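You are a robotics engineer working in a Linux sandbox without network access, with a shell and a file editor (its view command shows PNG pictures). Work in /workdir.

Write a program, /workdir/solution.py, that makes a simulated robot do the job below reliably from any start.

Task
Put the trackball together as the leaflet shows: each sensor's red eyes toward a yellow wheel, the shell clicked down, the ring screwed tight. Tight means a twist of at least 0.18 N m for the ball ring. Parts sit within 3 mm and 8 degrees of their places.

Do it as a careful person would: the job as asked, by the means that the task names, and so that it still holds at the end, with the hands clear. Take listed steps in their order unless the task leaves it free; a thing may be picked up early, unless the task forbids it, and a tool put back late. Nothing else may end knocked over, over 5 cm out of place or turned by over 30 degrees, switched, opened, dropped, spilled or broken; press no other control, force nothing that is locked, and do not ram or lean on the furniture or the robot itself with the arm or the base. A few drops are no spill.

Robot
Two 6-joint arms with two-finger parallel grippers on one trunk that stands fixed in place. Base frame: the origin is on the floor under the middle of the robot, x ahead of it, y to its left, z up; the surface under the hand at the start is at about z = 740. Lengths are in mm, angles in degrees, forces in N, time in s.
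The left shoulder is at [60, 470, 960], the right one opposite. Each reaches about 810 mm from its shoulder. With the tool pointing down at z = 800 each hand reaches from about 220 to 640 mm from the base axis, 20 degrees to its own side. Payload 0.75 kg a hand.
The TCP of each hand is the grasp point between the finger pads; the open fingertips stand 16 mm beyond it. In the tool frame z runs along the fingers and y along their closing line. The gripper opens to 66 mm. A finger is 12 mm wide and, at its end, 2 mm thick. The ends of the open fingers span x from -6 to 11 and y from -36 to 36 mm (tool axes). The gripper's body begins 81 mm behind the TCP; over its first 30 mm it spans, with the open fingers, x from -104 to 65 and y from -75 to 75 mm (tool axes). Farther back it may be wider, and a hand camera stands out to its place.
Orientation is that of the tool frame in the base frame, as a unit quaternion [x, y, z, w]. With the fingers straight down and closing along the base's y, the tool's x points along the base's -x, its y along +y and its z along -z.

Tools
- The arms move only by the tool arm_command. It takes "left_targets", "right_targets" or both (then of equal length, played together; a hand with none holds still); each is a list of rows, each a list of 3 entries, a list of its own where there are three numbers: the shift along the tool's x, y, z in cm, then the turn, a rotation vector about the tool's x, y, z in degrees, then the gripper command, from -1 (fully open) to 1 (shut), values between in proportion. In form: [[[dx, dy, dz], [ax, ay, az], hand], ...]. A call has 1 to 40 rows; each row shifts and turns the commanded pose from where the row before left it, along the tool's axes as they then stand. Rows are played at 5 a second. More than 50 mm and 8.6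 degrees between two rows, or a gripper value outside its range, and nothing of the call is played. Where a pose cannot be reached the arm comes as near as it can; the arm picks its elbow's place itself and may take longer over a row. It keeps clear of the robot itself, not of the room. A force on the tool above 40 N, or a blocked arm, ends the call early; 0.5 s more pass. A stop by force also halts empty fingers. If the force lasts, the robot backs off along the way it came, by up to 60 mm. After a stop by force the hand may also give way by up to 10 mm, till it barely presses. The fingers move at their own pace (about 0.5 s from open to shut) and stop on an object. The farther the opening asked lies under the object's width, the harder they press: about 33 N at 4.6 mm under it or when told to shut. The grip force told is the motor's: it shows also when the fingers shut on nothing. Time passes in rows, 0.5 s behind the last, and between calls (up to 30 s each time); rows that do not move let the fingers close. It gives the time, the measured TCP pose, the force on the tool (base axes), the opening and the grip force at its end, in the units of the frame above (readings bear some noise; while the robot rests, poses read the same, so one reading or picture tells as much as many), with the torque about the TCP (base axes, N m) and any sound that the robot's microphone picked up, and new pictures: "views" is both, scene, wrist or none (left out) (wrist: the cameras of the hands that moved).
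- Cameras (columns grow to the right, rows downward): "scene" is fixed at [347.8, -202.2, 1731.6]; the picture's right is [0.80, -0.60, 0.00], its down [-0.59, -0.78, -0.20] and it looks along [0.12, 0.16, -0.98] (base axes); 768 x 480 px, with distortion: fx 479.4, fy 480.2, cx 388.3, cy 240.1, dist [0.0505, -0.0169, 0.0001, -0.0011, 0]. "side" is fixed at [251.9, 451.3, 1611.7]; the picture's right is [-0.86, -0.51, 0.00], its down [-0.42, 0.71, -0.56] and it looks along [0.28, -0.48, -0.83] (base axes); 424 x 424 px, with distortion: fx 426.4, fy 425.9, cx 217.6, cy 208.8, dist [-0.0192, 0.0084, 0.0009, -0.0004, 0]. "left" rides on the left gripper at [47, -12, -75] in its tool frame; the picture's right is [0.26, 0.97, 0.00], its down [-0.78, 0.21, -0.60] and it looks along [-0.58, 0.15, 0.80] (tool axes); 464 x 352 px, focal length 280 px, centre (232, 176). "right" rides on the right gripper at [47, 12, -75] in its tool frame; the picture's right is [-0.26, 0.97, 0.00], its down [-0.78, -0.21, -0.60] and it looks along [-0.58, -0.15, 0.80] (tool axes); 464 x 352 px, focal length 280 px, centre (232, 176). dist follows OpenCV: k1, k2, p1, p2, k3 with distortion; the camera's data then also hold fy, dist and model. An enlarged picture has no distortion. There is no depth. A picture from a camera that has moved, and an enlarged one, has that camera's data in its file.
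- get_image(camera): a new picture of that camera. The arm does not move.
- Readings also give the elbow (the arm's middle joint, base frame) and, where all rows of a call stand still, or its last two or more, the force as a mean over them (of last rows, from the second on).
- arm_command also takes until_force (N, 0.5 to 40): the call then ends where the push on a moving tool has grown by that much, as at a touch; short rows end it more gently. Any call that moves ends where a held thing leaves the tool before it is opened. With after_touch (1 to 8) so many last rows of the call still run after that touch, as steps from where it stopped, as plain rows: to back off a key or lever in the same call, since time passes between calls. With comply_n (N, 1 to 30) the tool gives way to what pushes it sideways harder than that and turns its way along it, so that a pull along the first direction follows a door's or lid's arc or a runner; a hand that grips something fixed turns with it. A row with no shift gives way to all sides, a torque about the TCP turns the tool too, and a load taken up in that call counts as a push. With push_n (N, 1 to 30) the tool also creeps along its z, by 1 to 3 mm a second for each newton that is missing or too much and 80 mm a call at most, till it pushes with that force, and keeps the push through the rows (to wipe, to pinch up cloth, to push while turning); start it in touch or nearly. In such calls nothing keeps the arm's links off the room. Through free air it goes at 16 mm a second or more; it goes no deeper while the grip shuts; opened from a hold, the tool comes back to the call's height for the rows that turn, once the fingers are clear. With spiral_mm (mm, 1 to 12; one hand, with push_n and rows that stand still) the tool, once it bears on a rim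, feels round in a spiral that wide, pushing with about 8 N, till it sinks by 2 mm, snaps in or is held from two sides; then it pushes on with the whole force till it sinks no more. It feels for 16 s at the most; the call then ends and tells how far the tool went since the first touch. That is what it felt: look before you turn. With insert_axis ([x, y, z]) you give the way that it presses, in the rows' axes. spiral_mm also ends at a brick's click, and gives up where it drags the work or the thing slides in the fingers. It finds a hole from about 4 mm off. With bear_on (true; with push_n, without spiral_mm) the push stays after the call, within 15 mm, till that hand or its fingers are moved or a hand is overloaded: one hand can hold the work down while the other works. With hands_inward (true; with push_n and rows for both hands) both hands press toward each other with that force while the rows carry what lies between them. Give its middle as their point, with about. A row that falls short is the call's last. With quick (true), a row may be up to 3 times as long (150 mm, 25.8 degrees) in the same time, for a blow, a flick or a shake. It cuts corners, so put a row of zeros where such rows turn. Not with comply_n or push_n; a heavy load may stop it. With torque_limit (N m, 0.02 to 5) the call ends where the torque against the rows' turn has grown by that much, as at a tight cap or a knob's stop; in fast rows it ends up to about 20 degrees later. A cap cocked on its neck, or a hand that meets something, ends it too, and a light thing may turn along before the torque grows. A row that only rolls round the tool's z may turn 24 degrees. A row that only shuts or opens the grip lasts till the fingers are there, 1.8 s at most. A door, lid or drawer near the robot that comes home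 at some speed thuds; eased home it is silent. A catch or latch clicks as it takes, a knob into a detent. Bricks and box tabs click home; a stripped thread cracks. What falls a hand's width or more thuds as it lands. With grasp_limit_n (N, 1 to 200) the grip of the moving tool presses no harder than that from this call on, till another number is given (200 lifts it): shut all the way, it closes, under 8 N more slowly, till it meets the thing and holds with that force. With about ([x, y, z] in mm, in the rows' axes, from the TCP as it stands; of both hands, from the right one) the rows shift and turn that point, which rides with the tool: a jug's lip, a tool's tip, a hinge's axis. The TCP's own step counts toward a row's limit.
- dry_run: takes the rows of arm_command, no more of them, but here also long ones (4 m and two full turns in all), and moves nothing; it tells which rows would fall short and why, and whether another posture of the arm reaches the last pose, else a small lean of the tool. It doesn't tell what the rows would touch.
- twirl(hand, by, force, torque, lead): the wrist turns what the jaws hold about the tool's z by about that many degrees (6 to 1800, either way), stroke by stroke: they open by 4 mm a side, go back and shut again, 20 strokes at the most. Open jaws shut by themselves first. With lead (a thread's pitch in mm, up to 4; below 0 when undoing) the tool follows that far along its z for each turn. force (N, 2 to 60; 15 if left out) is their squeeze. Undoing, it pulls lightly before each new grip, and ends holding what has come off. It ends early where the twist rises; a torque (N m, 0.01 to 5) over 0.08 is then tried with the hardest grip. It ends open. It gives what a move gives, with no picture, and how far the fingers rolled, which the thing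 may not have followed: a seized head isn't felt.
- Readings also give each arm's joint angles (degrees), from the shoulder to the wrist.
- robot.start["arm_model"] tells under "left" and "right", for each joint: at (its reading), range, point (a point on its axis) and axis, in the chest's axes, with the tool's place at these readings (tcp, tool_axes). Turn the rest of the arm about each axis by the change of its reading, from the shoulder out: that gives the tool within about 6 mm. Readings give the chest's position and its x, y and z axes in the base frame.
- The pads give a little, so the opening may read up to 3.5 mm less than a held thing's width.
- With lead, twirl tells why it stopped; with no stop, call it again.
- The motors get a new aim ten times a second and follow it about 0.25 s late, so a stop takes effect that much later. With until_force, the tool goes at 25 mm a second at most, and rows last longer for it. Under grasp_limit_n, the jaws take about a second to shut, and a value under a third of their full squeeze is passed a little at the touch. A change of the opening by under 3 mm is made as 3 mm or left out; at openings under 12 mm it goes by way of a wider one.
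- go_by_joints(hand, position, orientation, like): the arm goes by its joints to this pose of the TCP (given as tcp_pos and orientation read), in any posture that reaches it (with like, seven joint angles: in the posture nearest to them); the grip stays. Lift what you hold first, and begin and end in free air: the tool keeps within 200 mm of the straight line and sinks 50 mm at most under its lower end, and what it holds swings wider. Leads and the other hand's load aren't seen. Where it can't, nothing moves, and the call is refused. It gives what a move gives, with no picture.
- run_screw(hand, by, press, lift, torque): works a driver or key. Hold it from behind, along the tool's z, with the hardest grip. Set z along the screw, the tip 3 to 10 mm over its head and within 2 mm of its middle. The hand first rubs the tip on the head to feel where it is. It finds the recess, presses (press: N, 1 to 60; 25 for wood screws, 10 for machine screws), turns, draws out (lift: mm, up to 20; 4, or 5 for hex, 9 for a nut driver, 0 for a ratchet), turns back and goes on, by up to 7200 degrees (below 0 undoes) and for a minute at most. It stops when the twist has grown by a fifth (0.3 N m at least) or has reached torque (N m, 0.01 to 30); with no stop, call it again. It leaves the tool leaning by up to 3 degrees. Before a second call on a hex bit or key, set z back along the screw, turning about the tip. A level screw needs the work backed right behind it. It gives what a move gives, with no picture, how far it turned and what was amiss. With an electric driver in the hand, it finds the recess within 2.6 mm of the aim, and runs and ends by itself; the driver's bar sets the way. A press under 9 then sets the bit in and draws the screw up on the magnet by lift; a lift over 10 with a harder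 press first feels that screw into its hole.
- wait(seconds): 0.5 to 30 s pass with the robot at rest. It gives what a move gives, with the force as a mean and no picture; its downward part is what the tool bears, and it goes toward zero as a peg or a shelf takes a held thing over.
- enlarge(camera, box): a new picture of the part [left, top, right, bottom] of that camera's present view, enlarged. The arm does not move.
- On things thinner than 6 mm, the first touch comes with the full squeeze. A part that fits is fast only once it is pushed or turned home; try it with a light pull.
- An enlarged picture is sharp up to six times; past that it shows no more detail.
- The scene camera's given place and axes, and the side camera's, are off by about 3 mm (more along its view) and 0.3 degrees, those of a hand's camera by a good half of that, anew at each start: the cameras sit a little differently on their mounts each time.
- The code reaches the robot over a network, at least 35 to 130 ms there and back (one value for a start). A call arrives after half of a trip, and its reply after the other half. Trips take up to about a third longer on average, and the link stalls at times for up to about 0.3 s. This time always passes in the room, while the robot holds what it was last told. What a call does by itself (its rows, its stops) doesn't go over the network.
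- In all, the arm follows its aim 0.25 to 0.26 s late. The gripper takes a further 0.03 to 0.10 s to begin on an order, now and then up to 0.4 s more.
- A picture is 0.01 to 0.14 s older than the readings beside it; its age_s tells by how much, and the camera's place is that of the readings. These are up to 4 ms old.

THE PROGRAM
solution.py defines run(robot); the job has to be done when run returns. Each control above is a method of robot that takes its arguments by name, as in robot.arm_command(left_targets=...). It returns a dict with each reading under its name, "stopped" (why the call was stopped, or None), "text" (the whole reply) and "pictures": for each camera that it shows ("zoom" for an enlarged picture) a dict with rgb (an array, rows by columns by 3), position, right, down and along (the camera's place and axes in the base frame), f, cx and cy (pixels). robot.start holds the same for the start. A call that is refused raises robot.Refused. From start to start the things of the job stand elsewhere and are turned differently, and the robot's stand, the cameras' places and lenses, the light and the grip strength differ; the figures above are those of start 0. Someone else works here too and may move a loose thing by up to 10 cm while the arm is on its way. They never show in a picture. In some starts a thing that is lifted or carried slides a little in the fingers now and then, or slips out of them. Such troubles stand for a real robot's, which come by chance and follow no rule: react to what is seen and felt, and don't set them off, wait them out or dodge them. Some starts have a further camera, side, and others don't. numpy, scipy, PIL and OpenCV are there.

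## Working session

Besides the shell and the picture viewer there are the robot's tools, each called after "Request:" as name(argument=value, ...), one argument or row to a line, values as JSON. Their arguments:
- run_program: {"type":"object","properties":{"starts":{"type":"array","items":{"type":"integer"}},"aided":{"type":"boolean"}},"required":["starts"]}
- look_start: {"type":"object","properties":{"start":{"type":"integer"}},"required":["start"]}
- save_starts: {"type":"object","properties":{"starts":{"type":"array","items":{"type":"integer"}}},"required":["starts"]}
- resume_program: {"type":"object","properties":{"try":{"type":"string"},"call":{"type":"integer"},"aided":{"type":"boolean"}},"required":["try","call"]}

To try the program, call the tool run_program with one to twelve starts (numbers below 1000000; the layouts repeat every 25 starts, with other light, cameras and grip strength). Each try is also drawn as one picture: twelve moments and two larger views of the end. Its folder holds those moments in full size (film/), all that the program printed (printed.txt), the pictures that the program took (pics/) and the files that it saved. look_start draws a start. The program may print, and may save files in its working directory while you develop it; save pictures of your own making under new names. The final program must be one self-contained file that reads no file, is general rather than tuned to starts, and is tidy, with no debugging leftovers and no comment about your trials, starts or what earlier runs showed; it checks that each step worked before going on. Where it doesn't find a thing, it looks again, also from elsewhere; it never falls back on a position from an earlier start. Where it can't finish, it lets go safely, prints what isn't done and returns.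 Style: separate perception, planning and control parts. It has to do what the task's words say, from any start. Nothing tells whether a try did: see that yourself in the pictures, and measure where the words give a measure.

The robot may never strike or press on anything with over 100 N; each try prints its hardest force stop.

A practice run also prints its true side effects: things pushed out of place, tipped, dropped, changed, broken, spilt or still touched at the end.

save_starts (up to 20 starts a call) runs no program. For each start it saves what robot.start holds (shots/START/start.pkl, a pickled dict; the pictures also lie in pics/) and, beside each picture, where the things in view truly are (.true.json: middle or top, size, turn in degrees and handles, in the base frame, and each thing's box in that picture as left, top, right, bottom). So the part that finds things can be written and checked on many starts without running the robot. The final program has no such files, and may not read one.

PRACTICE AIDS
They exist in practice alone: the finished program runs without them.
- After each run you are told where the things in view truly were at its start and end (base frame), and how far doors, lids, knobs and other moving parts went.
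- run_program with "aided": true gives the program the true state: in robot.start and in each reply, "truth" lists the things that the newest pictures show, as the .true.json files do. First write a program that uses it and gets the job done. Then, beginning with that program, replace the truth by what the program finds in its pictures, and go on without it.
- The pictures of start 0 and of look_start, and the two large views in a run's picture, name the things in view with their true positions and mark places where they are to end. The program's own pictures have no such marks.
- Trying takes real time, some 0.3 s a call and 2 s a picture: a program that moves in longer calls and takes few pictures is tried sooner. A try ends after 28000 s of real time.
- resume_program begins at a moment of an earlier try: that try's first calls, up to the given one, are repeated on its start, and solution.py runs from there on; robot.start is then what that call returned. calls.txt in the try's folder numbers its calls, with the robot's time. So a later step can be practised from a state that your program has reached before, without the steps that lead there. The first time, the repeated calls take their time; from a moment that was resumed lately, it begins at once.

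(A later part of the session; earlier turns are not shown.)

```bash
cd /workdir; sed -n 1440,1850p solution.py
```

```text
    cramp = np.maximum(size + 30 - Floor(bench.bodies()).clearance(places), 0)
    place = places[np.argmin(10 * cramp + np.linalg.norm(places[:, :2] - (300, arm.sign * 240), axis=1))]
    righting = turn_of(turn_between(inv(hold)[:3, 2], -Z))
    options = []
    for yaw, share in itertools.product(range(0, 360, 30), (0, 0.35, 0.7, 1)):
        lying = pose(place, turn(Z * yaw) @ turn(share * righting))
        lying = shifted(lying, Z * (TABLE + 2 - apply(lying, shape.corners)[:, 2].min()))
        options.append((2 * share * np.linalg.norm(righting), lying @ inv(hold)))
    return best_stance(arm, options, arm.handling, bench.bodies())


# ----------------------------------------------------------------------------- control: one arm

SLACK = np.array([0.31, 0.66, 0.42, 0.07, 0.08, 0.23])
AIM_SCATTER = np.array([0.11, 0.16, 0.23, 0.13, 0.22, 0.19])
STIFFNESS = np.radians([45.0, 150.0, 170.0, 10.0, 37.0, 10.0]) * 1000
ZERO_SPREAD = np.array([0.7, 0.7, 1.0, 1.5, 2.0, 2.0])
ZERO_DRIFT = np.array([0.1, 0.15, 0.15, 0.3, 0.3, 0.3])
FULL_OPENING = 66.0
TRANSIT = TABLE + 105
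NO_FORCE = np.zeros(3)


class Setback(Exception):
    """A step did not go as planned; the job looks again and retries."""


class Arm:
    """Moves the point between the fingertips, making up for the joints' friction, sag and zero errors."""

    def __init__(self, robot, side):
        start = robot.start
        self.robot, self.side, self.sign = robot, side, 1 if side == "left" else -1
        chest = pose(start["chest position"], Rotation.from_matrix(np.array(start["chest axes"]).T).as_matrix())
        self.chain = Chain(start["arm_model"][side], chest)
        self.home = pose((120, 230 * self.sign, 950), DOWN)
        self.zero_error, self.zero_spread = np.zeros(6), np.diag(ZERO_SPREAD ** 2)
        self.sag = np.array([0.0, 0.32, -0.55, 0.0, -0.08, 0.0])
        self.sag_spread = np.square([0.03, 0.15, 0.15, 0.04, 0.05, 0.05])
        self.sounds = ""
        self.take(start)
        self.aim, self.learnt_at, self.asked = self.hand, self.joints, FULL_OPENING
        lens = apply(inv(self.hand), start["pictures"][side]["position"])
        self.mount = pose(lens, turn(Z * -15 * self.sign) @ turn(Y * -36.65) @ turn(Z * 90))
        self.calibrated = self.oriented = False
        self.load = self.handling = None

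    def take(self, reply):
        def read(name):
            return np.array(reply[f"{self.side}_{name}"], float)

        reading = pose(read("tcp_pos"), Rotation.from_quat(read("orientation")).as_matrix()) @ TIP
        rough = read("joint angles")[JOINTS]
        exact = self.chain.inverse(reading, rough)
        self.joints = rough if exact is None else exact
        self.opening, self.twist = float(read("gripper_width")), -read("wrist_torque") @ reading[:3, 2]
        self.sounds += "".join(line for line in reply["text"].splitlines() if line.startswith("heard"))
        self.force = read("ft_force")

    def call(self, control, **arguments):
        try:
            reply = control(**arguments)
        except self.robot.Refused as refusal:
            raise Setback(f"a move of the {self.side} arm was refused: {refusal}") from refusal
        self.take(reply)
        if reply["stopped"]:
            self.aim = self.chain.forward(self.joints)
            raise Setback(f"the {self.side} arm was {reply['stopped']}")
        if "out of reach" in reply["text"]:
            self.aim = self.aim_for(self.joints)
            raise Setback(f"the {self.side} arm fell short")

    @property
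    def hand(self):
        return self.chain.forward(self.joints + self.zero_error)

    @property
    def rolled(self):
        """The last joint's angle, counted about the tool's z."""
        return self.joints[5] * self.chain.roll_sign

    @property
    def carried(self):
        """The load where it is now."""
        return Thing(self.load.shape, self.hand @ self.load.frame)

    def learn_errors(self, seen, known, doubt):
        """Revise the joints' zero errors by a thing seen at one pose and known, within doubt, to be at another.

        Returns the seen pose as the revised hand has it.
        """
        held = inv(self.hand) @ seen
        drift = ZERO_DRIFT * min(1.0, 0.15 + np.abs(self.joints - self.learnt_at).max() / 40)
        self.zero_spread += np.diag(drift ** 2)
        _, points, axes = self.chain.links(self.joints + self.zero_error)
        effect = np.r_[np.radians(np.cross(axes, seen[:3, 3] - points)).T, axes.T]
        miss = np.r_[known[:3, 3] - seen[:3, 3], turn_of(known[:3, :3] @ seen[:3, :3].T)]
        spread = effect @ self.zero_spread @ effect.T + np.diag(np.square(doubt))
        gain = self.zero_spread @ effect.T @ np.linalg.inv(spread)
        self.zero_error = self.zero_error + gain @ miss
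        self.zero_spread -= gain @ effect @ self.zero_spread
        self.learnt_at = self.joints
        return self.hand @ held

    def doubt_errors(self):
        self.zero_spread, self.oriented = np.diag(ZERO_SPREAD ** 2), False

    def send(self, steps):
        """Play (shift, turn) steps of the TCP, rounded as the robot rounds them, and keep track of the aim."""
        grip = float(np.clip(1 - 2 * self.asked / FULL_OPENING, -1, 1))
        for first in range(0, len(steps), 40):
            rows = []
            for shift, spin in steps[first:first + 40]:
                self.aim = stepped(self.aim, shift, spin)
                rows.append([(shift / 10).round(2).tolist(), spin.tolist(), grip])
            self.call(self.robot.arm_command, **{f"{self.side}_targets": rows})

    def play(self, aims):
        here, steps = self.aim, []
        for aim in aims:
            distance, twist = gap(here @ inv(TIP), aim @ inv(TIP))
            for left in range(int(max(distance / 45, twist / 8.3)) + 1, 0, -1):
                change = TIP @ inv(here) @ blend(here, aim, 1 / left) @ inv(TIP)
                steps.append((change[:3, 3].round(1), turn_of(change[:3, :3]).round(1)))
                here = stepped(here, *steps[-1])
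        self.send(steps)

    def aim_for(self, readings, way=0.0, force=NO_FORCE):
        """The aim that holds the joints at these readings while they go that way and the hand exerts that force."""
        tool, jacobian = self.chain.jacobian(readings)
        lever = np.linalg.norm((apply(tool, -110 * Z) - self.chain.points[1])[:2])
        lead = way * SLACK + jacobian[:3].T @ force * np.degrees(1) / STIFFNESS
        return self.chain.forward(readings + self.sag + lead - 0.00315 * lever * np.eye(6)[1])

    def follow(self, *legs, force=NO_FORCE, onward=None):
        """Run through legs of true joint angles; returns how far each joint ends short, and whether it moved.

        On the last leg the joints take up their slack toward the change of angles that is to follow, if one is given.
        """
        here, aims, moved = self.joints, [], False
        for leg in legs:
            readings = np.array(leg) - self.zero_error
            ways = np.clip(np.diff(np.r_[[here], readings], axis=0) * len(leg) / 0.06, -1, 1)
            moved |= np.abs(ways[-1]) > 0.9
            if leg is legs[-1] and onward is not None:
                ways[:] = np.clip(onward / 0.08, -1, 1)
            aims += [self.aim_for(joints, way, force) for joints, way in zip([here, *readings], [ways[0], *ways])]
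            aims.append(aims[-1])
            self.sag_spread += (AIM_SCATTER / 3) ** 2 * min(1.0, 0.1 + np.abs(readings[-1] - here).max() / 40)
            here = readings[-1]
        self.play(aims)
        return here - self.joints, moved

    def follow_freely(self, *legs, onward=None):
        """Follow legs through free air, and learn the joints' sag from where they end."""
        short, moved = self.follow(*legs, onward=onward)
        gain = moved * self.sag_spread / (self.sag_spread + AIM_SCATTER ** 2)
        self.sag += gain * np.clip(short, -1.0, 1.0)
        self.sag_spread *= 1 - gain

    def line(self, start, end, step):
        """True joint angles along a straight line, easing in and out."""
        distance, twist = gap(start, end)
        leg = [self.joints + self.zero_error]
        for share in eased(int(max(distance / step, twist / 4)) + 1, 0.5):
            leg.append(self.chain.inverse(blend(start, end, share), leg[-1]))
            if leg[-1] is None:
                raise Setback(f"the {self.side} arm cannot reach")
        return leg[1:]

    def glide(self, target, step=6.0):
        self.follow_freely(self.line(self.hand, target, step))

    def reachable(self, target):
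        hand = self.chain.leaning(target)
        if hand is None:
            raise Setback(f"the {self.side} arm cannot reach")
        return hand

    def back_off(self, height, step):
        self.glide(self.reachable(above(self.hand, height)), step)

    def raised(self, hand):
        return self.reachable(shifted(hand, Z * max(0.0, TRANSIT - hand[2, 3])))

    def rise(self):
        if self.hand[2, 3] < TRANSIT - 8:
            self.glide(self.raised(self.hand), 9.0)

    def swing(self, target):
        """Go by the joints, at a height between those of both ends."""
        start, end = self.joints + self.zero_error, self.chain.reach(target)
        distance, twist = gap(self.hand, target)
        leg = []
        for share in eased(int(max(distance / 26, twist / 4.7, *np.abs(end - start) / (4, 4, 4, 4, 4, 5))) + 2, 0.7):
            joints = start + (end - start) * share
            hand = self.chain.forward(joints)
            hand[2, 3] = self.hand[2, 3] + (target[2, 3] - self.hand[2, 3]) * share
            levelled = self.chain.inverse(hand, joints)
            leg.append(joints if levelled is None else levelled)
        self.follow_freely(leg)

    def travel(self, target):
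        """Go to a pose in free air; unless it is near, go up, across and down."""
        target = self.reachable(target)
        far = np.linalg.norm((target - self.hand)[:2, 3]) > 35
        if far or np.abs(self.chain.reach(target) - self.joints).max() > 40:
            self.rise()
            self.swing(self.raised(target))
        if gap(self.hand, target)[0] > 4 or not far:
            self.glide(target, 8.0)

    def park(self):
        if gap(self.hand, self.home)[0] > 40:
            self.rise()
            self.swing(self.home)

    def go_home(self):
        """Park by the robot's own joint move, which also makes the aim known."""
        if self.hand[2, 3] < TRANSIT + 55:
            self.park()
        joints = self.chain.reach(self.home)
        aim = self.aim_for(joints - self.zero_error)
        tcp = aim @ inv(TIP)
        self.call(self.robot.go_by_joints, hand=self.side, position=tcp[:3, 3].tolist(),
                  orientation=Rotation.from_matrix(tcp[:3, :3]).as_quat().tolist(),
                  like=np.insert(joints, 2, 0.0).tolist())
        self.aim = aim

    def settle(self, target, within, way=-Z):
        """Come onto the target along the way that leads on from it, until the hand is that near to it sideways."""
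        over = shifted(target, -2.5 * way)
        for tries in range(12):
            last = self.line(over, target, 3.0)
            onward = self.line(target, shifted(target, 12 * way), 12.0)[-1] - last[-1]
            self.follow_freely(self.line(self.hand, over, 3.0), last, onward=onward)
            miss = np.abs(self.hand[:3, 3] - target[:3, 3])
            if max(*miss[:2], miss[2] - 1.0) < within * (1 + max(0, tries - 4) / 4):
                return
        raise Setback(f"the {self.side} hand does not come to rest at its place")

    def nudge(self, shift):
        """Shift the aim slowly without turning it, which the arm does most truly."""
        count = int(np.ceil(np.linalg.norm(shift) / 0.9))
        self.play([shifted(self.aim, shift * (k + 1) / count) for k in range(count)])

    def sink(self, target, way=-Z):
        """Go that way until the hand is level with the target or held up; returns how far it is short."""
        lag = 0.0
        while True:
            short = (target - self.hand)[:3, 3] @ way
            if short < 0.6 or lag > (5.5 if self.force[2] > 5.5 else 10):
                return short
            step = np.clip(short, 1.0, 4.0)
            self.nudge(way * step)
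            lag += step - (short - (target - self.hand)[:3, 3] @ way)

    def enclose(self, hand, clear, play):
        """Lower the open fingers from that high to a grip, centred within that play; returns whether they got there."""
        way = (hand - above(hand, 1))[:3, 3]
        for height in (clear, 1.5):
            self.settle(above(hand, height), 0.8, way)
            if self.sink(hand, way) > 3.0:
                return False
            if abs((inv(hand) @ self.hand)[1, 3]) < play:
                break
        return True

    def lean(self, hand, force, rows=3):
        """Aim so far beyond the given pose that the soft joints press with this force there."""
        readings = self.chain.inverse(hand, self.joints + self.zero_error) - self.zero_error
        way = np.clip(self.chain.jacobian(readings)[1][:3].T @ force * np.degrees(10) / STIFFNESS, -1, 1)
        aim = self.aim_for(readings, way, force)
        self.play([blend(self.aim, aim, min(1.0, (k + 1) / rows)) for k in range(rows + 1)])

    def relax(self):
        self.lean(self.hand, NO_FORCE, 2)

    def haul(self, path, friction):
        """Drag what the fingers hold through these poses, making up for its friction and for what the hand lags."""
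        lag = np.zeros(3)
        for target in path:
            way = unit((target - self.hand)[:3, 3] * [1, 1, 0])
            self.follow(self.line(self.hand, target, 5.0), force=friction * way + lag)
            lag += 0.08 * (target - self.hand)[:3, 3] * [1, 1, 0]
            if np.linalg.norm(lag) > 8:
                raise Setback("the base does not slide")
        self.relax()

    def roll(self, degrees, pace):
        """Turn the last joint alone, by at most pace degrees a row."""
        count = max(1, int(np.ceil(abs(degrees) / pace)))
        self.send([(np.zeros(3), Z * round(degrees / count, 1))] * count)

    def idle_twist(self):
        """What the twist reads while the empty hand rolls on by a few degrees."""
        readings = []
        for _ in range(3):
            self.roll(2, 2)
            readings.append(self.twist)
        return np.mean(readings)

    def grip(self, opening):
        self.asked = opening
        self.play([self.aim] * 3)

    def let_go(self, opening):
        self.relax()
        self.load = None
        self.grip(opening)


def stepped(aim, shift, spin):
    return aim @ inv(TIP) @ pose(shift, turn(spin)) @ TIP


def eased(count, ease):
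    """Shares of a way, from just after 0 to 1, closer together at both ends."""
    shares = (np.arange(count) + 1) / count
    return shares - ease * np.sin(2 * np.pi * shares) / (2 * np.pi)


# ----------------------------------------------------------------------------- control: the job

MOST_STEPS, MOST_SETBACKS = 120, 25
TRIAL_OFFSETS = [(0, 0), (0, 0), (0.9, 0), (-0.9, 0), (0, 0.9), (0, -0.9)]
OUTLOOKS = [(400, 120), (400, 320), (250, 220)]
STROKE = 160.0
TWIST = 0.28


def attempt(step, *arguments):
    """Run a step; returns whether it went without a setback."""
    try:
        step(*arguments)
    except Setback as setback:
        print(f"Setback: {setback}.")
        return False
    return True


class Job:
    """Does whatever the state of the bench calls for next, and looks afresh after every setback."""

    def __init__(self, robot):
        self.robot, self.bench = robot, Bench()
        self.arms = [Arm(robot, "left"), Arm(robot, "right")]
        self.working = self.arms[0]
        self.bound_for = None
        self.failed_grips = []

    def run(self):
        setbacks, sure = 0, False
        for _ in range(MOST_STEPS):
            sure = (sure or attempt(self.regroup)) and attempt(self.advance)
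            setbacks += not sure
            if self.bench.tight or setbacks >= MOST_SETBACKS:
                break

    def advance(self):
        bench = self.bench
        seat = bench.empty[0] if bench.empty else None
        loaded = next((arm for arm in self.arms if arm.load), None)
        covering_shells = [shell for shell in bench.loose(SHELL) if bench.covers_base(shell)]
        if loaded and (self.bound_for is None or self.bound_for is not seat):
            self.put_by(loaded)
        elif covering_shells:
            self.fetch(covering_shells, None)
        elif not bench.shell.filled and np.linalg.norm((bench.neck - WORK_SPOT)[:2]) > 45:
            self.drag_base()
        elif loaded:
            self.seat_load(loaded, seat)
        elif seat is None:
            self.tighten()
        elif seat.doubtful:
            self.check_seat(seat)
        elif seat is bench.shell and not bench.inspected:
            self.inspect()
        elif bench.loose(seat.shape):
            self.fetch(bench.loose(seat.shape), seat)
        else:
            self.search_base(seat)

    # --- getting clear and looking

    def regroup(self):
        """Get both arms out of the way and see where everything is."""
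        for arm in self.arms:
            if not arm.calibrated and not arm.load and arm.hand[2, 3] > TRANSIT:
                arm.calibrated = calibrate_mount(arm)
            self.withdraw(arm)
            arm.doubt_errors()
        if self.bound_for is self.bench.shell:
            self.bound_for = None
        self.survey()

    def withdraw(self, arm):
        if arm.load and not arm.handling.holds(arm.opening):
            arm.load = None
        if not arm.load and arm.asked == 0:
            arm.let_go(min(arm.opening + 10, FULL_OPENING))
        arm.go_home()

    def engage(self, arm):
        """Make room for this arm to work."""
        if arm is not self.working:
            self.working.park()
            self.working = arm

    @property
    def held(self):
```

```bash
cd /workdir; sed -n 1850,2249p solution.py
```

```text
    def held(self):
        return [arm.load for arm in self.arms if arm.load]

    def survey(self):
        """Find the things with the fixed cameras, and the base with the hands' if these don't show it."""
        bench, sightings = self.bench, []
        for camera, most_trust in (("scene", np.inf), ("side", 0.85)):
            wanted = bench.lacking(sightings, self.held) if sightings else KINDS
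            if wanted and camera in self.robot.start["pictures"]:
                views = table_views(self.robot, camera, View(self.robot.start["pictures"][camera]))
                found = things_on(Map(views))
                sightings += [(min(trust, most_trust), thing) for trust, thing in found if thing.shape in wanted]
        bench.renew(sightings, self.held)
        if bench.base is None:
            self.search_table(BASE)

    def search_table(self, shape):
        """Seek a thing from several places high over the table with the hands' cameras."""
        for arm in [arm for arm in self.arms if not arm.load]:
            self.engage(arm)
            for x, y in OUTLOOKS:
                arm.asked = FULL_OPENING
                arm.travel(pose((x, arm.sign * y, TABLE + 250), DOWN))
                whole = View(self.robot.start["pictures"][arm.side], arm.hand @ arm.mount)
                chart = Map(table_views(self.robot, arm.side, whole), own_fingers(arm))
                sightings = [(trust, thing) for trust, thing in things_on(chart) if thing.shape is shape]
                if any(trust >= 1 for trust, _ in sightings):
                    self.bench.renew(sightings, self.held)
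                    return
        self.bench.missed = []
        raise Setback(f"no {KINDS[shape].name} is to be seen")

    def in_sight(self, arm, *without):
        """All that may hide something from the hand's camera."""
        return own_fingers(arm) + ([arm.carried.body] if arm.load else []) + self.bench.bodies(*without)

    def see_base(self, arm):
        """Find the base, or the shell on it, with the hand's camera, and learn the arm's errors by it."""
        bench, seen = self.bench, None
        shape, offset = (SHELL, SHELL_SEAT) if bench.shell.filled else (BASE, np.eye(4))
        mark, others = Thing(shape, bench.base.frame @ offset), self.in_sight(arm, bench.base, bench.shell)
        if arm.oriented:
            seen = locate(view_of(arm, mark, 6), shape, rough_guesses(mark), others, 12)
        if seen is None:
            guesses = [level(mark.frame) @ lie for lie in turned(either_way(4, 8, 12, 16))]
            seen = locate(view_of(arm, mark, 25), shape, guesses, others, 30, swing=not arm.oriented)
        if seen is None:
            raise Setback("the base is not where it was")
        known = level(seen if arm.oriented else mark.frame)
        known[2, 3] = TABLE + offset[2, 3]
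        doubt = (99, 99, 0.6, 0.25, 0.25, 99) if arm.oriented else (4, 4, 0.6, 0.25, 0.25, 0.6)
        bench.base.frame, arm.oriented = arm.learn_errors(seen, known, doubt) @ inv(offset), True

    def see_holder(self, arm, part):
        """Learn the arm's errors by the holder that the part lies on or near, if any."""
        for holder in [thing for shape in HOLDERS for thing in self.bench.loose(shape)]:
            if holder.shape.clearance(apply(inv(holder.frame), [part.place]))[0] < 40:
                view, others = view_of(arm, holder, 10), self.in_sight(arm, holder)
                seen = locate(view, holder.shape, [holder.frame], others, 16, swing=True, least_count=200)
                if seen is not None:
                    known = flat(*holder.place[:2], TABLE, heading(holder.frame[:3, 0]))
                    holder.frame = arm.learn_errors(seen, known, (2, 2, 0.8, 0.4, 0.4, 1.0))

    def see_part(self, arm, part, first):
        if first and part.shape is not SHELL:
            self.see_holder(arm, part)
        guesses, radius = (rough_guesses(part), 18) if first else ([part.frame], 6)
        seen = locate(view_of(arm, part, radius + 4), part.shape, guesses, self.in_sight(arm, part), radius)
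        if seen is None or self.bench.is_fitted(part.shape, seen):
            self.bench.missed.append(part)
            raise Setback(f"the {KINDS[part.shape].name} is not where it was")
        part.frame = self.rested(arm, part.shape, seen)

    def rested(self, arm, shape, seen):
        """Mend a pose that lies too low by the arm's errors and by the distance, which bare steel shows poorly."""
        if self.bench.sunk(shape, seen) > 1.0:
            known = shifted(seen, Z * self.bench.sunk(shape, seen))
            seen = arm.learn_errors(seen, known, (99, 99, 4.0 if shape is IDLER else 1.5, 99, 99, 99))
            sight = (seen - arm.hand @ arm.mount)[:3, 3]
            seen = shifted(seen, sight * self.bench.sunk(shape, seen) / sight[2])
        return seen

    def see_load(self, arm):
        """Find how the load sits in the fingers; if it isn't seen, it is taken to sit as before."""
        shape, others = arm.load.shape, own_fingers(arm) + self.bench.bodies()
        searches = [((0,), 5), (either_way(10, 20, 30), 12)]
        if shape is SENSOR:
            searches = [(range(-30, 31, 2), 5), (range(-60, 61, 3), 12)]
        for swivels, radius in searches:
            guesses = [arm.hand @ swivel(-6 * Z, Y * degrees) @ arm.load.frame for degrees in sorted(swivels, key=abs)]
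            seen = locate(view_of(arm, arm.carried, radius + 3), shape, guesses, others, radius)
            if seen is not None:
                arm.load.frame = inv(arm.hand) @ seen
                return

    def gave_way(self, arm):
        """Whether the load has slid or swivelled in the fingers since it was last seen."""
        before = arm.load.frame
        self.see_load(arm)
        distance, twist = gap(before, arm.load.frame)
        return distance > 4.5 or twist > 15

    def see_seat(self, arm, seat):
        """Where the part that belongs in a seat is, if it is seen in or near it."""
        part, others = self.bench.part_in(seat), self.in_sight(arm, seat)
        view = view_of(arm, part, 10)
        seen = locate(view, seat.shape, [part.frame], others, 4, least_score=0.6)
        if seen is None or not self.bench.is_seated(seat, seen):
            seen = locate(view, seat.shape, rough_guesses(part), others, 12)
        return seen

    def look_over_base(self, arm, hand=None):
        self.engage(arm)
        arm.asked = arm.asked if arm.load else FULL_OPENING
        arm.travel(pose(self.bench.neck + (-10, 0, 75), DOWN) if hand is None else hand)
        self.see_base(arm)

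    def check_seat(self, seat):
        """Look at a seat from where its part shows best."""
        arm, part = self.working, self.bench.part_in(seat)
        glimpse = plan_glimpse(arm, part)
        self.look_over_base(arm, glimpse and shifted(part.frame @ glimpse.offset, 35 * Z))
        self.bench.account_for(seat, self.see_seat(arm, seat))

    def search_base(self, seat):
        """Seek a part that is nowhere on the table in its seat, then anywhere on the base, then on the table again."""
        bench, arm = self.bench, self.working
        self.check_seat(seat)
        for spin in (0, 70, -70):
            if seat.filled or bench.loose(seat.shape):
                return
            self.look_over_base(arm, pose(bench.neck + 90 * Z, turn(Z * spin) @ DOWN))
            seen = find_on(view_of(arm, bench.base, 15), seat.shape, bench.base, self.in_sight(arm))
            if seen is not None:
                bench.account_for(seat, seen)
                return
        self.search_table(seat.shape)

    def inspect(self):
        """Check, before the shell hides them, that all inner parts are still in their seats."""
        bench, arm = self.bench, self.working
        self.look_over_base(arm)
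        for seat in bench.inner:
            seen = self.see_seat(arm, seat)
            seat.filled = seen is not None and bench.is_seated(seat, seen)
            seat.doubtful = not seat.filled
        bench.inspected = True

    # --- taking and putting

    def take(self, pick, look, replan):
        """Approach a thing, looking at it on the way, and close the fingers on it; returns the grip that was used."""
        arm, thing = pick.arm, pick.thing
        self.engage(arm)
        hand, arm.asked = thing.frame @ pick.offset, pick.opening
        arm.travel(above(hand, max(40, TABLE + 60 - hand[2, 3])))
        look(True)
        now = arm.hand
        pick = replan(lambda hand: self.dislike(hand) + 0.15 * gap(now, hand)[1])
        if pick is None:
            self.failed_grips.append(hand)
            raise Setback(f"there is no room to take the {KINDS[thing.shape].name}")
        arm.asked = pick.opening
        arm.travel(above(thing.frame @ pick.offset, pick.handling.clear + 8))
        look(False)
        hand = thing.frame @ pick.offset
        if arm.enclose(hand, pick.handling.clear, 1.0 if thing.shape is SENSOR else 3.5):
            arm.grip(0)
        if arm.asked > 0 or not pick.handling.holds(arm.opening):
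            self.failed_grips.append(hand)
            raise Setback(f"the grip on the {KINDS[thing.shape].name} failed")
        return pick

    def dislike(self, hand):
        gaps = [gap(hand, failed) for failed in self.failed_grips]
        return sum(40.0 for distance, twist in gaps if distance < 12 and twist < 15)

    def drag_base(self):
        """Slide the base to where both arms reach all of it from straight above."""
        bench, lane = self.bench, plan_lane(self.bench)
        free_arms = [arm for arm in self.arms if not arm.load]
        if in_the_way(bench, lane) and len(free_arms) == 2:
            self.fetch(in_the_way(bench, lane), None)
            return
        pick = cheapest(plan_drag(arm, bench, lane, self.dislike) for arm in free_arms)
        if pick is None:
            raise Setback("the base is out of reach")
        arm = pick.arm
        pick = self.take(pick, lambda first: self.see_base(arm), lambda dislike: plan_drag(arm, bench, lane, dislike))
        start = arm.hand
        arm.haul([shifted(start, shift) for shift in lane[:int(pick.progress * (len(lane) - 1)) + 1]], 5.0)
        bench.base.frame = shifted(bench.base.frame, (arm.hand - start)[:3, 3] * [1, 1, 0])
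        arm.let_go(pick.opening)
        arm.back_off(35, 4.0)
        self.see_base(arm)

    def fetch(self, parts, seat):
        """Pick up the handiest of these parts, for a seat or (with no seat) to put it aside."""
        bench = self.bench
        pick = cheapest(plan_fetch(arm, part, bench, seat, self.dislike) for arm in self.arms for part in parts)
        pick = pick or cheapest(plan_glimpse(arm, part) for arm in self.arms for part in parts)
        if pick is None:
            raise Setback(f"the {KINDS[parts[0].shape].name} is out of reach")
        arm, part = pick.arm, pick.thing
        if seat is bench.shell:
            self.sight_for_shell(arm, pick.grip)
        elif not arm.oriented and not bench.covers_base(part):
            self.look_over_base(arm)
        pick = self.take(pick, lambda first: self.see_part(arm, part, first),
                         lambda dislike: plan_fetch(arm, part, bench, seat, dislike))
        bench.things.remove(part)
        arm.load, arm.handling = Thing(part.shape, inv(pick.grip)), pick.handling
        self.bound_for = seat if pick.progress else None
        self.draw_out(arm)
        self.see_load(arm)

    def draw_out(self, arm):
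        """Lift the load straight up. If it takes its holder along, the arm is weighed down, and both are set back."""
        start = arm.hand
        lifted = arm.reachable(shifted(start, 32 * Z))
        for tries in range(3):
            arm.follow(arm.line(arm.hand, lifted, 3.5))
            burden = lifted[2, 3] - arm.hand[2, 3] - arm.force[2]
            if burden < (10 if arm.load.shape is SENSOR else 17) + 0.5 * tries:
                return
            arm.follow(arm.line(arm.hand, shifted(start, 8 * Z), 3.5))
            if arm.sink(start) < 3.0:
                break
        name, arm.load = KINDS[arm.load.shape].name, None
        raise Setback(f"the {name} does not come free")

    def sight_for_shell(self, arm, grip):
        """See the base from where the hand will put the shell on it; the shell will hide it then."""
        self.engage(arm)
        for height in (50, 20):
            arm.travel(shifted(self.bench.part_in(self.bench.shell).frame @ grip, Z * height))
            self.see_base(arm)

    def stance_at(self, arm, seat, keenness):
        bench = self.bench
        stance = plan_seating(arm, bench.part_in(seat), inv(arm.load.frame), bench.bodies(), keenness=keenness)
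        if stance is None:
            self.bound_for = None
            raise Setback(f"the {KINDS[seat.shape].name} cannot be seated as it is held")
        return stance

    def see_bearer(self, arm, seat):
        if seat.holder:
            self.see_holder(arm, self.bench.part_in(seat))
        elif seat is not self.bench.shell:
            self.see_base(arm)

    def insert(self, arm, seat):
        """Lower the load into a seat, trying a little to each side if it is held up; returns the opening to let go."""
        handling = HANDLINGS[seat.shape]
        self.engage(arm)
        arm.travel(shifted(self.stance_at(arm, seat, 0.02).hand, Z * 36))
        self.see_bearer(arm, seat)
        for offset in TRIAL_OFFSETS:
            arm.travel(shifted(self.stance_at(arm, seat, 0.3).hand, Z * (handling.entry + 5)))
            self.see_bearer(arm, seat)
            self.see_load(arm)
            stance = self.stance_at(arm, seat, 0.3)
            hand = shifted(stance.hand, self.bench.part_in(seat).frame[:3, :2] @ offset)
            arm.settle(shifted(hand, Z * handling.entry), 0.5)
            arm.sounds = ""
            arm.sink(shifted(hand, -Z * (0 if any(handling.drops) else 3)))
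            if arm.hand[2, 3] - hand[2, 3] < 3.2 and not (seat.shape is SENSOR and self.gave_way(arm)):
                return stance.opening
        self.bench.inspected = False
        raise Setback(f"the {KINDS[seat.shape].name} does not go into its seat")

    def seat_load(self, arm, seat):
        bench = self.bench
        bench.inspected = bench.inspected and seat not in bench.inner
        opening = self.insert(arm, seat)
        if seat is bench.shell:
            self.press_shell(arm)
        seat.doubtful = not seat.filled
        arm.let_go(opening)
        arm.back_off(25, 3.0)
        self.see_base(arm)
        if seat.doubtful:
            seen = self.see_seat(arm, seat)
            if seen is None:
                raise Setback(f"the {KINDS[seat.shape].name} is not seen in its seat")
            bench.account_for(seat, seen)

    def press_shell(self, arm):
        """Press harder and harder until the shell is heard to snap in."""
        hand = arm.hand
        try:
            for force in range(6, 23, 2):
                if "snap" not in arm.sounds:
                    arm.lean(hand, -force * Z, 2)
        finally:
            if "snap" in arm.sounds:
                self.bench.shell.filled, arm.load = True, None
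        if "snap" not in arm.sounds:
            self.bench.inspected = False
            arm.relax()
            raise Setback("the shell does not snap in")

    def put_by(self, arm):
        """Put the load where it can be taken anew: a sensor into a free stand, anything else on the table."""
        stand = arm.load.shape is SENSOR and plan_stand(arm, self.bench)
        if not stand:
            self.lay_down(arm)
            return
        opening = self.insert(arm, stand)
        self.bench.things.append(self.bench.part_in(stand))
        arm.let_go(opening)
        arm.back_off(25, 3.0)

    def lay_down(self, arm):
        """Put the load on a free spot of the table."""
        self.engage(arm)
        stance = plan_laying_down(arm, self.bench)
        if stance is None:
            raise Setback("there is no room to put a part down")
        arm.travel(shifted(stance.hand, Z * 14))
        arm.sink(shifted(stance.hand, -Z * 12))
        laid = arm.carried
        self.bench.things.append(Thing(laid.shape, shifted(laid.frame, Z * self.bench.sunk(*laid.body))))
        arm.let_go(stance.opening)
        arm.back_off(25, 4.0)

    # --- screwing the ring

    def tighten(self):
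        """Turn the ring, stroke by stroke, until the wrist feels the twist that is asked for with some to spare."""
        bench = self.bench
        over_neck = pose(bench.neck + 42 * Z, DOWN)
        arm = min(self.arms, key=lambda arm: np.linalg.norm(arm.chain.wrist(over_neck)) - 60 * (arm is self.working))
        self.look_over_base(arm)
        height = self.ring_height(arm)
        for _ in range(5):
            arm.roll(-STROKE - 6 - arm.rolled, 24)
            idle = arm.idle_twist()
            grip = plan_screw_grip(arm, bench, height + 4)
            arm.settle(shifted(grip, 8 * Z), 0.8)
            if arm.sink(grip) < 3.0:
                arm.grip(0)
            if not HANDLINGS[RING].holds(arm.opening):
                raise Setback("the grip on the ring failed")
            tight = self.screw(arm, idle + TWIST)
            arm.let_go(FULL_OPENING)
            arm.glide(shifted(arm.hand, 22 * Z), 4.0)
            self.see_base(arm)
            height = self.ring_height(arm)
            if tight and height < RING_SEAT[2, 3] - RING_TRAVEL + 1.3:
                bench.tight = True
                return
        raise Setback("the ring does not get tight")

    def ring_height(self, arm):
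        """How high the ring sits on the neck."""
        bench, seen = self.bench, self.see_seat(arm, self.bench.ring)
        if seen is None or not bench.is_seated(bench.ring, seen):
            bench.ring.filled, bench.ring.doubtful = False, True
            raise Setback("the ring is not on the neck")
        return (inv(bench.base.frame) @ seen)[2, 3]

    def screw(self, arm, twist):
        """One stroke, in steps that get shorter as the twist rises; returns whether it was reached."""
        arm.lean(arm.hand, -4 * Z)
        step, arm.sounds = 1.5, ""
        while arm.rolled < STROKE - 10 and arm.twist < twist:
            step = np.clip((twist - arm.twist) / 0.02, 2, min(2 * step, 14))
            arm.roll(step, 7)
            if "pop" in arm.sounds:
                arm.sounds = ""
                self.press_shell(arm)
                return False
        return arm.twist >= twist

    # --- the end

    def leave(self):
        """Put down whatever is held and get both hands clear."""
        for arm in sorted(self.arms, key=lambda arm: arm is not self.working):
            attempt(self.withdraw, arm)
            for put in (self.put_by, self.lay_down):
                if arm.load:
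                    attempt(put, arm)
            attempt(arm.park)

    def report(self):
        undone = [f"the {KINDS[seat.shape].name} is not fitted" for seat in self.bench.empty]
        undone += [] if self.bench.tight else ["the ring is not tight"]
        print("Not done: " + "; ".join(undone) + "." if undone else "The trackball is assembled.")


def run(robot):
    job = Job(robot)
    try:
        job.run()
    finally:
        job.leave()
        job.report()
```

Request:
run_program(
  starts=[200,201,202,203,204,205,206,207,208,209,210,211],
)

```text
start 200: the program ran to its end; ended at 783 s after 474 calls; force stops 0; side effects: none; picture: runs/051_start200/film.png
truly, at the start (base frame, mm): trackball base middle [450.0, 11.0, 752.0], turned 162.0 degrees; encoder roller middle [482.0, 123.0, 748.0], turned 6.0 degrees; sensor board middle [552.0, 168.0, 762.0], turned -90.0 degrees; encoder roller middle [488.0, 211.0, 758.0], turned -23.0 degrees; sensor board middle [478.0, 168.0, 762.0], turned -90.0 degrees; idler roller middle [505.0, 353.0, 746.0], turned -20.0 degrees; tracker ball middle [557.0, -292.0, 773.0], turned -93.0 degrees; trackball shell middle [521.0, -173.0, 766.0], turned -93.0 degrees; ball ring middle [490.0, -312.0, 755.0], turned 76.0 degrees; shell holder middle [525.0, -218.0, 754.0], turned -93.0 degrees; roller holder middle [520.0, 220.0, 754.0], turned -90.0 degrees
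truly, at the end (base frame, mm): trackball base middle [310.0, 39.0, 752.0], turned 172.0 degrees; encoder roller middle [288.0, 43.0, 760.0], turned -98.0 degrees; sensor board middle [348.0, -1.0, 760.0], turned 172.0 degrees; encoder roller middle [318.0, 3.0, 760.0], turned 172.0 degrees; sensor board middle [292.0, 72.0, 760.0], turned -98.0 degrees; idler roller middle [326.0, 41.0, 760.0], turned -53.0 degrees; tracker ball middle [308.0, 27.0, 771.0], turned -102.0 degrees; trackball shell middle [310.0, 39.0, 764.0], turned 172.0 degrees; ball ring middle [308.0, 27.0, 780.0], turned -115.0 degrees
The trackball is assembled.

start 201: the program ran to its end; ended at 823 s after 510 calls; force stops 0; side effects: none; picture: runs/051_start201/film.png
truly, at the start (base frame, mm): trackball base middle [494.0, 50.0, 752.0], turned -100.0 degrees; encoder roller middle [515.0, 258.0, 763.0], turned -90.0 degrees; sensor board middle [502.0, 168.0, 762.0], turned -90.0 degrees; encoder roller middle [373.0, 187.0, 748.0], turned 88.0 degrees; sensor board middle [428.0, 168.0, 762.0], turned -90.0 degrees; idler roller middle [375.0, 277.0, 746.0], turned 96.0 degrees; tracker ball middle [534.0, -254.0, 769.0], turned -131.0 degrees; trackball shell middle [403.0, -99.0, 765.0], turned -80.0 degrees; ball ring middle [384.0, -208.0, 755.0], turned 18.0 degrees; shell holder middle [458.0, -160.0, 754.0], turned -80.0 degrees; roller holder middle [470.0, 220.0, 754.0], turned -90.0 degrees
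truly, at the end (base frame, mm): trackball base middle [284.0, 44.0, 752.0], turned -96.0 degrees; encoder roller middle [320.0, 53.0, 760.0], turned -96.0 degrees; sensor board middle [323.0, 84.0, 760.0], turned -96.0 degrees; encoder roller middle [282.0, 22.0, 760.0], turned -6.0 degrees; sensor board middle [252.0, 25.0, 760.0], turned -6.0 degrees; idler roller middle [283.0, 60.0, 760.0], turned 39.0 degrees; tracker ball middle [297.0, 43.0, 771.0], turned -138.0 degrees; trackball shell middle [284.0, 44.0, 764.0], turned -96.0 degrees; ball ring middle [297.0, 43.0, 780.0], turned -157.0 degrees; roller holder middle [470.0, 220.0, 754.0], turned -90.0 degrees; shell holder middle [458.0, -160.0, 754.0], turned -80.0 degrees
Setback: the grip on the idler roller failed.
The trackball is assembled.

start 202: the program ran to its end; ended at 694 s after 436 calls; force stops 0; side effects: none; picture: runs/051_start202/film.png
truly, at the start (base frame, mm): trackball base middle [468.0, 28.0, 752.0], turned -87.0 degrees; encoder roller middle [540.0, 254.0, 763.0], turned -93.0 degrees; sensor board middle [522.0, 164.0, 762.0], turned -93.0 degrees; encoder roller middle [495.0, 336.0, 748.0], turned -159.0 degrees; sensor board middle [448.0, 168.0, 762.0], turned -93.0 degrees; idler roller middle [475.0, 248.0, 756.0], turned 146.0 degrees; tracker ball middle [556.0, -272.0, 773.0], turned -90.0 degrees; trackball shell middle [485.0, -136.0, 766.0], turned -26.0 degrees; ball ring middle [485.0, -305.0, 755.0], turned -141.0 degrees; roller holder middle [493.0, 218.0, 754.0], turned -93.0 degrees; shell holder middle [520.0, -200.0, 754.0], turned -90.0 degrees
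truly, at the end (base frame, mm): trackball base middle [292.0, 23.0, 752.0], turned -84.0 degrees; encoder roller middle [294.0, 1.0, 760.0], turned 6.0 degrees; sensor board middle [322.0, 69.0, 760.0], turned -84.0 degrees; encoder roller middle [325.0, 39.0, 760.0], turned -84.0 degrees; sensor board middle [264.0, -2.0, 760.0], turned 6.0 degrees; idler roller middle [287.0, 38.0, 760.0], turned -129.0 degrees; tracker ball middle [304.0, 24.0, 771.0], turned -85.0 degrees; trackball shell middle [292.0, 23.0, 764.0], turned -84.0 degrees; ball ring middle [304.0, 24.0, 780.0], turned 53.0 degrees; roller holder middle [492.0, 218.0, 754.0], turned -93.0 degrees
The trackball is assembled.

start 203: the program ran to its end; ended at 747 s after 447 calls; force stops 0; side effects: none; picture: runs/051_start203/film.png
truly, at the start (base frame, mm): trackball base middle [503.0, 30.0, 752.0], turned -94.0 degrees; encoder roller middle [587.0, 295.0, 756.0], turned -114.0 degrees; sensor board middle [552.0, 168.0, 762.0], turned -90.0 degrees; encoder roller middle [446.0, 139.0, 757.0], turned -174.0 degrees; sensor board middle [478.0, 167.0, 762.0], turned -90.0 degrees; idler roller middle [566.0, 122.0, 749.0], turned -67.0 degrees; tracker ball middle [570.0, -276.0, 773.0], turned -64.0 degrees; trackball shell middle [490.0, -140.0, 766.0], turned 42.0 degrees; ball ring middle [425.0, -292.0, 753.0], turned 111.0 degrees; shell holder middle [515.0, -205.0, 754.0], turned -95.0 degrees; roller holder middle [520.0, 220.0, 754.0], turned -90.0 degrees; trackball leaflet middle [762.0, -12.0, 873.0], turned -98.0 degrees
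truly, at the end (base frame, mm): trackball base middle [283.0, 26.0, 752.0], turned -94.0 degrees; encoder roller middle [281.0, 4.0, 760.0], turned -4.0 degrees; sensor board middle [251.0, 6.0, 760.0], turned -4.0 degrees; encoder roller middle [319.0, 36.0, 760.0], turned -94.0 degrees; sensor board middle [321.0, 66.0, 760.0], turned -94.0 degrees; idler roller middle [281.0, 42.0, 760.0], turned -139.0 degrees; tracker ball middle [295.0, 25.0, 771.0], turned -69.0 degrees; trackball shell middle [283.0, 26.0, 764.0], turned -94.0 degrees; ball ring middle [295.0, 25.0, 780.0], turned -69.0 degrees
The trackball is assembled.

start 204: the program ran to its end; ended at 856 s after 518 calls; force stops 0; side effects: none; picture: runs/051_start204/film.png
truly, at the start (base frame, mm): trackball base middle [496.0, -31.0, 752.0], turned -99.0 degrees; encoder roller middle [550.0, 197.0, 758.0], turned 80.0 degrees; sensor board middle [552.0, 118.0, 762.0], turned -90.0 degrees; encoder roller middle [425.0, 209.0, 752.0], turned 134.0 degrees; sensor board middle [478.0, 118.0, 762.0], turned -90.0 degrees; idler roller middle [466.0, 170.0, 756.0], turned -27.0 degrees; tracker ball middle [478.0, -303.0, 769.0], turned 11.0 degrees; trackball shell middle [512.0, -209.0, 766.0], turned -83.0 degrees; ball ring middle [497.0, -370.0, 754.0], turned -161.0 degrees; shell holder middle [524.0, -253.0, 754.0], turned -83.0 degrees; roller holder middle [520.0, 170.0, 754.0], turned -90.0 degrees
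truly, at the end (base frame, mm): trackball base middle [286.0, 34.0, 752.0], turned -102.0 degrees; encoder roller middle [323.0, 38.0, 760.0], turned -102.0 degrees; sensor board middle [251.0, 19.0, 760.0], turned -12.0 degrees; encoder roller middle [281.0, 12.0, 760.0], turned -12.0 degrees; sensor board middle [329.0, 68.0, 760.0], turned -102.0 degrees; idler roller middle [286.0, 50.0, 760.0], turned 33.0 degrees; tracker ball middle [298.0, 31.0, 771.0], turned 25.0 degrees; trackball shell middle [286.0, 34.0, 764.0], turned -102.0 degrees; ball ring middle [298.0, 31.0, 780.0], turned 22.0 degrees
Setback: the ring is not where it was.
The trackball is assembled.

start 205: the program ran to its end; ended at 812 s after 497 calls; force stops 0; side effects: none; picture: runs/051_start205/film.png
truly, at the start (base frame, mm): trackball base middle [486.0, 16.0, 752.0], turned 9.0 degrees; encoder roller middle [434.0, 276.0, 752.0], turned -159.0 degrees; sensor board middle [574.0, 159.0, 762.0], turned -84.0 degrees; encoder roller middle [383.0, 174.0, 748.0], turned -38.0 degrees; sensor board middle [500.0, 151.0, 762.0], turned -84.0 degrees; idler roller middle [525.0, 234.0, 756.0], turned 18.0 degrees; tracker ball middle [574.0, -210.0, 769.0], turned 10.0 degrees; trackball shell middle [435.0, -166.0, 766.0], turned 91.0 degrees; ball ring middle [459.0, -274.0, 755.0], turned -155.0 degrees; shell holder middle [531.0, -197.0, 754.0], turned -83.0 degrees; roller holder middle [537.0, 208.0, 754.0], turned -84.0 degrees
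truly, at the end (base frame, mm): trackball base middle [307.0, 1.0, 752.0], turned 28.0 degrees; encoder roller middle [327.0, 11.0, 760.0], turned 118.0 degrees; sensor board middle [340.0, -16.0, 760.0], turned 118.0 degrees; encoder roller middle [279.0, 26.0, 760.0], turned 28.0 degrees; sensor board middle [253.0, 11.0, 760.0], turned 28.0 degrees; idler roller middle [295.0, -9.0, 760.0], turned -17.0 degrees; tracker ball middle [301.0, 12.0, 771.0], turned 39.0 degrees; trackball shell middle [307.0, 1.0, 764.0], turned 27.0 degrees; ball ring middle [301.0, 12.0, 780.0], turned 43.0 degrees
Setback: the base is not where it was.
The trackball is assembled.

start 206: the program ran to its end; ended at 751 s after 451 calls; force stops 0; side effects: none; picture: runs/051_start206/film.png
truly, at the start (base frame, mm): trackball base middle [459.0, 29.0, 752.0], turned 111.0 degrees; encoder roller middle [572.0, 207.0, 758.0], turned 75.0 degrees; sensor board middle [552.0, 168.0, 762.0], turned -90.0 degrees; encoder roller middle [518.0, 258.0, 763.0], turned -90.0 degrees; sensor board middle [478.0, 168.0, 762.0], turned -90.0 degrees; idler roller middle [422.0, 199.0, 749.0], turned 152.0 degrees; tracker ball middle [536.0, -311.0, 773.0], turned -99.0 degrees; trackball shell middle [463.0, -180.0, 766.0], turned 48.0 degrees; ball ring middle [455.0, -319.0, 755.0], turned 32.0 degrees; shell holder middle [511.0, -234.0, 754.0], turned -99.0 degrees; roller holder middle [520.0, 220.0, 754.0], turned -90.0 degrees
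truly, at the end (base frame, mm): trackball base middle [309.0, 33.0, 752.0], turned 112.0 degrees; encoder roller middle [301.0, 54.0, 760.0], turned -158.0 degrees; sensor board middle [329.0, 64.0, 760.0], turned -158.0 degrees; encoder roller middle [281.0, 8.0, 760.0], turned 112.0 degrees; sensor board middle [292.0, -20.0, 760.0], turned 112.0 degrees; idler roller middle [318.0, 20.0, 760.0], turned 67.0 degrees; tracker ball middle [297.0, 28.0, 771.0], turned -109.0 degrees; trackball shell middle [309.0, 33.0, 764.0], turned 111.0 degrees; ball ring middle [297.0, 28.0, 780.0], turned -162.0 degrees; shell holder middle [511.0, -234.0, 754.0], turned -99.0 degrees
The trackball is assembled.

start 207: the program ran to its end; ended at 815 s after 482 calls; force stops 0; side effects: none; picture: runs/051_start207/film.png
truly, at the start (base frame, mm): trackball base middle [551.0, -22.0, 752.0], turned -98.0 degrees; encoder roller middle [582.0, 232.0, 758.0], turned 88.0 degrees; sensor board middle [552.0, 118.0, 762.0], turned -90.0 degrees; encoder roller middle [518.0, 208.0, 763.0], turned -90.0 degrees; sensor board middle [478.0, 118.0, 762.0], turned -90.0 degrees; idler roller middle [440.0, 75.0, 751.0], turned 65.0 degrees; tracker ball middle [567.0, -313.0, 773.0], turned -77.0 degrees; trackball shell middle [478.0, -202.0, 766.0], turned 152.0 degrees; ball ring middle [445.0, -354.0, 753.0], turned -5.0 degrees; roller holder middle [520.0, 170.0, 754.0], turned -90.0 degrees; shell holder middle [516.0, -251.0, 754.0], turned -77.0 degrees
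truly, at the end (base frame, mm): trackball base middle [274.0, 27.0, 752.0], turned -100.0 degrees; encoder roller middle [270.0, 5.0, 760.0], turned -10.0 degrees; sensor board middle [240.0, 10.0, 760.0], turned -10.0 degrees; encoder roller middle [310.0, 33.0, 760.0], turned -100.0 degrees; sensor board middle [315.0, 63.0, 760.0], turned -100.0 degrees; idler roller middle [273.0, 43.0, 760.0], turned 35.0 degrees; tracker ball middle [286.0, 24.0, 771.0], turned -89.0 degrees; trackball shell middle [274.0, 27.0, 764.0], turned -100.0 degrees; ball ring middle [286.0, 24.0, 780.0], turned -164.0 degrees
Setback: the base is not where it was.
The trackball is assembled.

start 208: the program ran to its end; ended at 751 s after 488 calls; force stops 0; side effects: none; picture: runs/051_start208/film.png
truly, at the start (base frame, mm): trackball base middle [495.0, -27.0, 752.0], turned 87.0 degrees; encoder roller middle [535.0, 211.0, 763.0], turned -81.0 degrees; sensor board middle [536.0, 120.0, 762.0], turned -81.0 degrees; encoder roller middle [489.0, 204.0, 763.0], turned -81.0 degrees; sensor board middle [463.0, 109.0, 762.0], turned -81.0 degrees; idler roller middle [516.0, 71.0, 749.0], turned -118.0 degrees; tracker ball middle [582.0, -317.0, 773.0], turned -124.0 degrees; trackball shell middle [444.0, -191.0, 765.0], turned 47.0 degrees; ball ring middle [435.0, -367.0, 751.0], turned -40.0 degrees; roller holder middle [497.0, 167.0, 754.0], turned -81.0 degrees; shell holder middle [520.0, -250.0, 754.0], turned -90.0 degrees
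truly, at the end (base frame, mm): trackball base middle [298.0, 32.0, 752.0], turned 78.0 degrees; encoder roller middle [261.0, 26.0, 760.0], turned 78.0 degrees; sensor board middle [332.0, 48.0, 760.0], turned 168.0 degrees; encoder roller middle [303.0, 54.0, 760.0], turned 168.0 degrees; sensor board middle [256.0, -3.0, 760.0], turned 78.0 degrees; idler roller middle [298.0, 16.0, 760.0], turned -147.0 degrees; tracker ball middle [286.0, 35.0, 771.0], turned -133.0 degrees; trackball shell middle [298.0, 32.0, 764.0], turned 78.0 degrees; ball ring middle [286.0, 35.0, 780.0], turned 147.0 degrees; roller holder middle [496.0, 167.0, 754.0], turned -81.0 degrees
The trackball is assembled.

start 209: the program ran to its end; ended at 789 s after 488 calls; force stops 0; side effects: none; picture: runs/051_start209/film.png
truly, at the start (base frame, mm): trackball base middle [554.0, 23.0, 752.0], turned -102.0 degrees; encoder roller middle [515.0, 314.0, 752.0], turned 142.0 degrees; sensor board middle [552.0, 170.0, 762.0], turned -86.0 degrees; encoder roller middle [479.0, 240.0, 758.0], turned 117.0 degrees; sensor board middle [479.0, 165.0, 762.0], turned -86.0 degrees; idler roller middle [479.0, 80.0, 746.0], turned -174.0 degrees; tracker ball middle [559.0, -302.0, 769.0], turned 87.0 degrees; trackball shell middle [543.0, -152.0, 766.0], turned -96.0 degrees; ball ring middle [495.0, -261.0, 755.0], turned 84.0 degrees; shell holder middle [544.0, -198.0, 754.0], turned -96.0 degrees; roller holder middle [517.0, 220.0, 754.0], turned -86.0 degrees
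truly, at the end (base frame, mm): trackball base middle [277.0, 27.0, 752.0], turned -103.0 degrees; encoder roller middle [313.0, 32.0, 760.0], turned -103.0 degrees; sensor board middle [242.0, 13.0, 760.0], turned -13.0 degrees; encoder roller middle [271.0, 6.0, 760.0], turned -13.0 degrees; sensor board middle [320.0, 62.0, 760.0], turned -103.0 degrees; idler roller middle [277.0, 43.0, 760.0], turned -148.0 degrees; tracker ball middle [289.0, 25.0, 771.0], turned 75.0 degrees; trackball shell middle [277.0, 27.0, 764.0], turned -102.0 degrees; ball ring middle [289.0, 24.0, 780.0], turned -99.0 degrees
The trackball is assembled.

start 210: the program ran to its end; ended at 754 s after 480 calls; force stops 0; side effects: none; picture: runs/051_start210/film.png
truly, at the start (base frame, mm): trackball base middle [578.0, 31.0, 752.0], turned -35.0 degrees; encoder roller middle [564.0, 258.0, 758.0], turned 23.0 degrees; sensor board middle [552.0, 167.0, 762.0], turned -90.0 degrees; encoder roller middle [535.0, 338.0, 748.0], turned -164.0 degrees; sensor board middle [478.0, 167.0, 762.0], turned -90.0 degrees; idler roller middle [492.0, 207.0, 756.0], turned -161.0 degrees; tracker ball middle [568.0, -304.0, 772.0], turned 141.0 degrees; trackball shell middle [514.0, -171.0, 766.0], turned -96.0 degrees; ball ring middle [446.0, -317.0, 755.0], turned -155.0 degrees; roller holder middle [520.0, 220.0, 754.0], turned -90.0 degrees; shell holder middle [516.0, -217.0, 754.0], turned -96.0 degrees
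truly, at the end (base frame, mm): trackball base middle [283.0, 19.0, 752.0], turned -30.0 degrees; encoder roller middle [303.0, 8.0, 760.0], turned 60.0 degrees; sensor board middle [287.0, -18.0, 760.0], turned 60.0 degrees; encoder roller middle [290.0, 56.0, 760.0], turned -30.0 degrees; sensor board middle [263.0, 70.0, 760.0], turned -30.0 degrees; idler roller middle [268.0, 24.0, 760.0], turned 105.0 degrees; tracker ball middle [290.0, 30.0, 771.0], turned 134.0 degrees; trackball shell middle [283.0, 19.0, 764.0], turned -30.0 degrees; ball ring middle [290.0, 30.0, 780.0], turned 23.0 degrees
Setback: the base is not where it was.
The trackball is assembled.

start 211: the program ran to its end; ended at 760 s after 477 calls; force stops 0; side effects: none; picture: runs/051_start211/film.png
truly, at the start (base frame, mm): trackball base middle [508.0, 27.0, 752.0], turned -106.0 degrees; encoder roller middle [548.0, 133.0, 748.0], turned 179.0 degrees; sensor board middle [502.0, 171.0, 762.0], turned -87.0 degrees; encoder roller middle [368.0, 129.0, 748.0], turned -58.0 degrees; sensor board middle [428.0, 167.0, 762.0], turned -87.0 degrees; idler roller middle [494.0, 108.0, 746.0], turned 59.0 degrees; tracker ball middle [507.0, -214.0, 769.0], turned -37.0 degrees; trackball shell middle [455.0, -131.0, 766.0], turned 4.0 degrees; ball ring middle [378.0, -276.0, 753.0], turned -33.0 degrees; shell holder middle [470.0, -200.0, 754.0], turned -90.0 degrees; roller holder middle [467.0, 221.0, 754.0], turned -87.0 degrees; trackball leaflet middle [742.0, 113.0, 873.0], turned -82.0 degrees
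truly, at the end (base frame, mm): trackball base middle [276.0, 26.0, 752.0], turned -107.0 degrees; encoder roller middle [269.0, 5.0, 760.0], turned -17.0 degrees; sensor board middle [240.0, 14.0, 760.0], turned -17.0 degrees; encoder roller middle [313.0, 28.0, 760.0], turned -107.0 degrees; sensor board middle [322.0, 57.0, 760.0], turned -107.0 degrees; idler roller middle [277.0, 42.0, 760.0], turned 28.0 degrees; tracker ball middle [288.0, 22.0, 771.0], turned 42.0 degrees; trackball shell middle [276.0, 26.0, 764.0], turned -107.0 degrees; ball ring middle [288.0, 22.0, 780.0], turned 156.0 degrees; roller holder middle [462.0, 223.0, 754.0], turned -87.0 degrees; shell holder middle [470.0, -200.0, 754.0], turned -90.0 degrees
The trackball is assembled.
```

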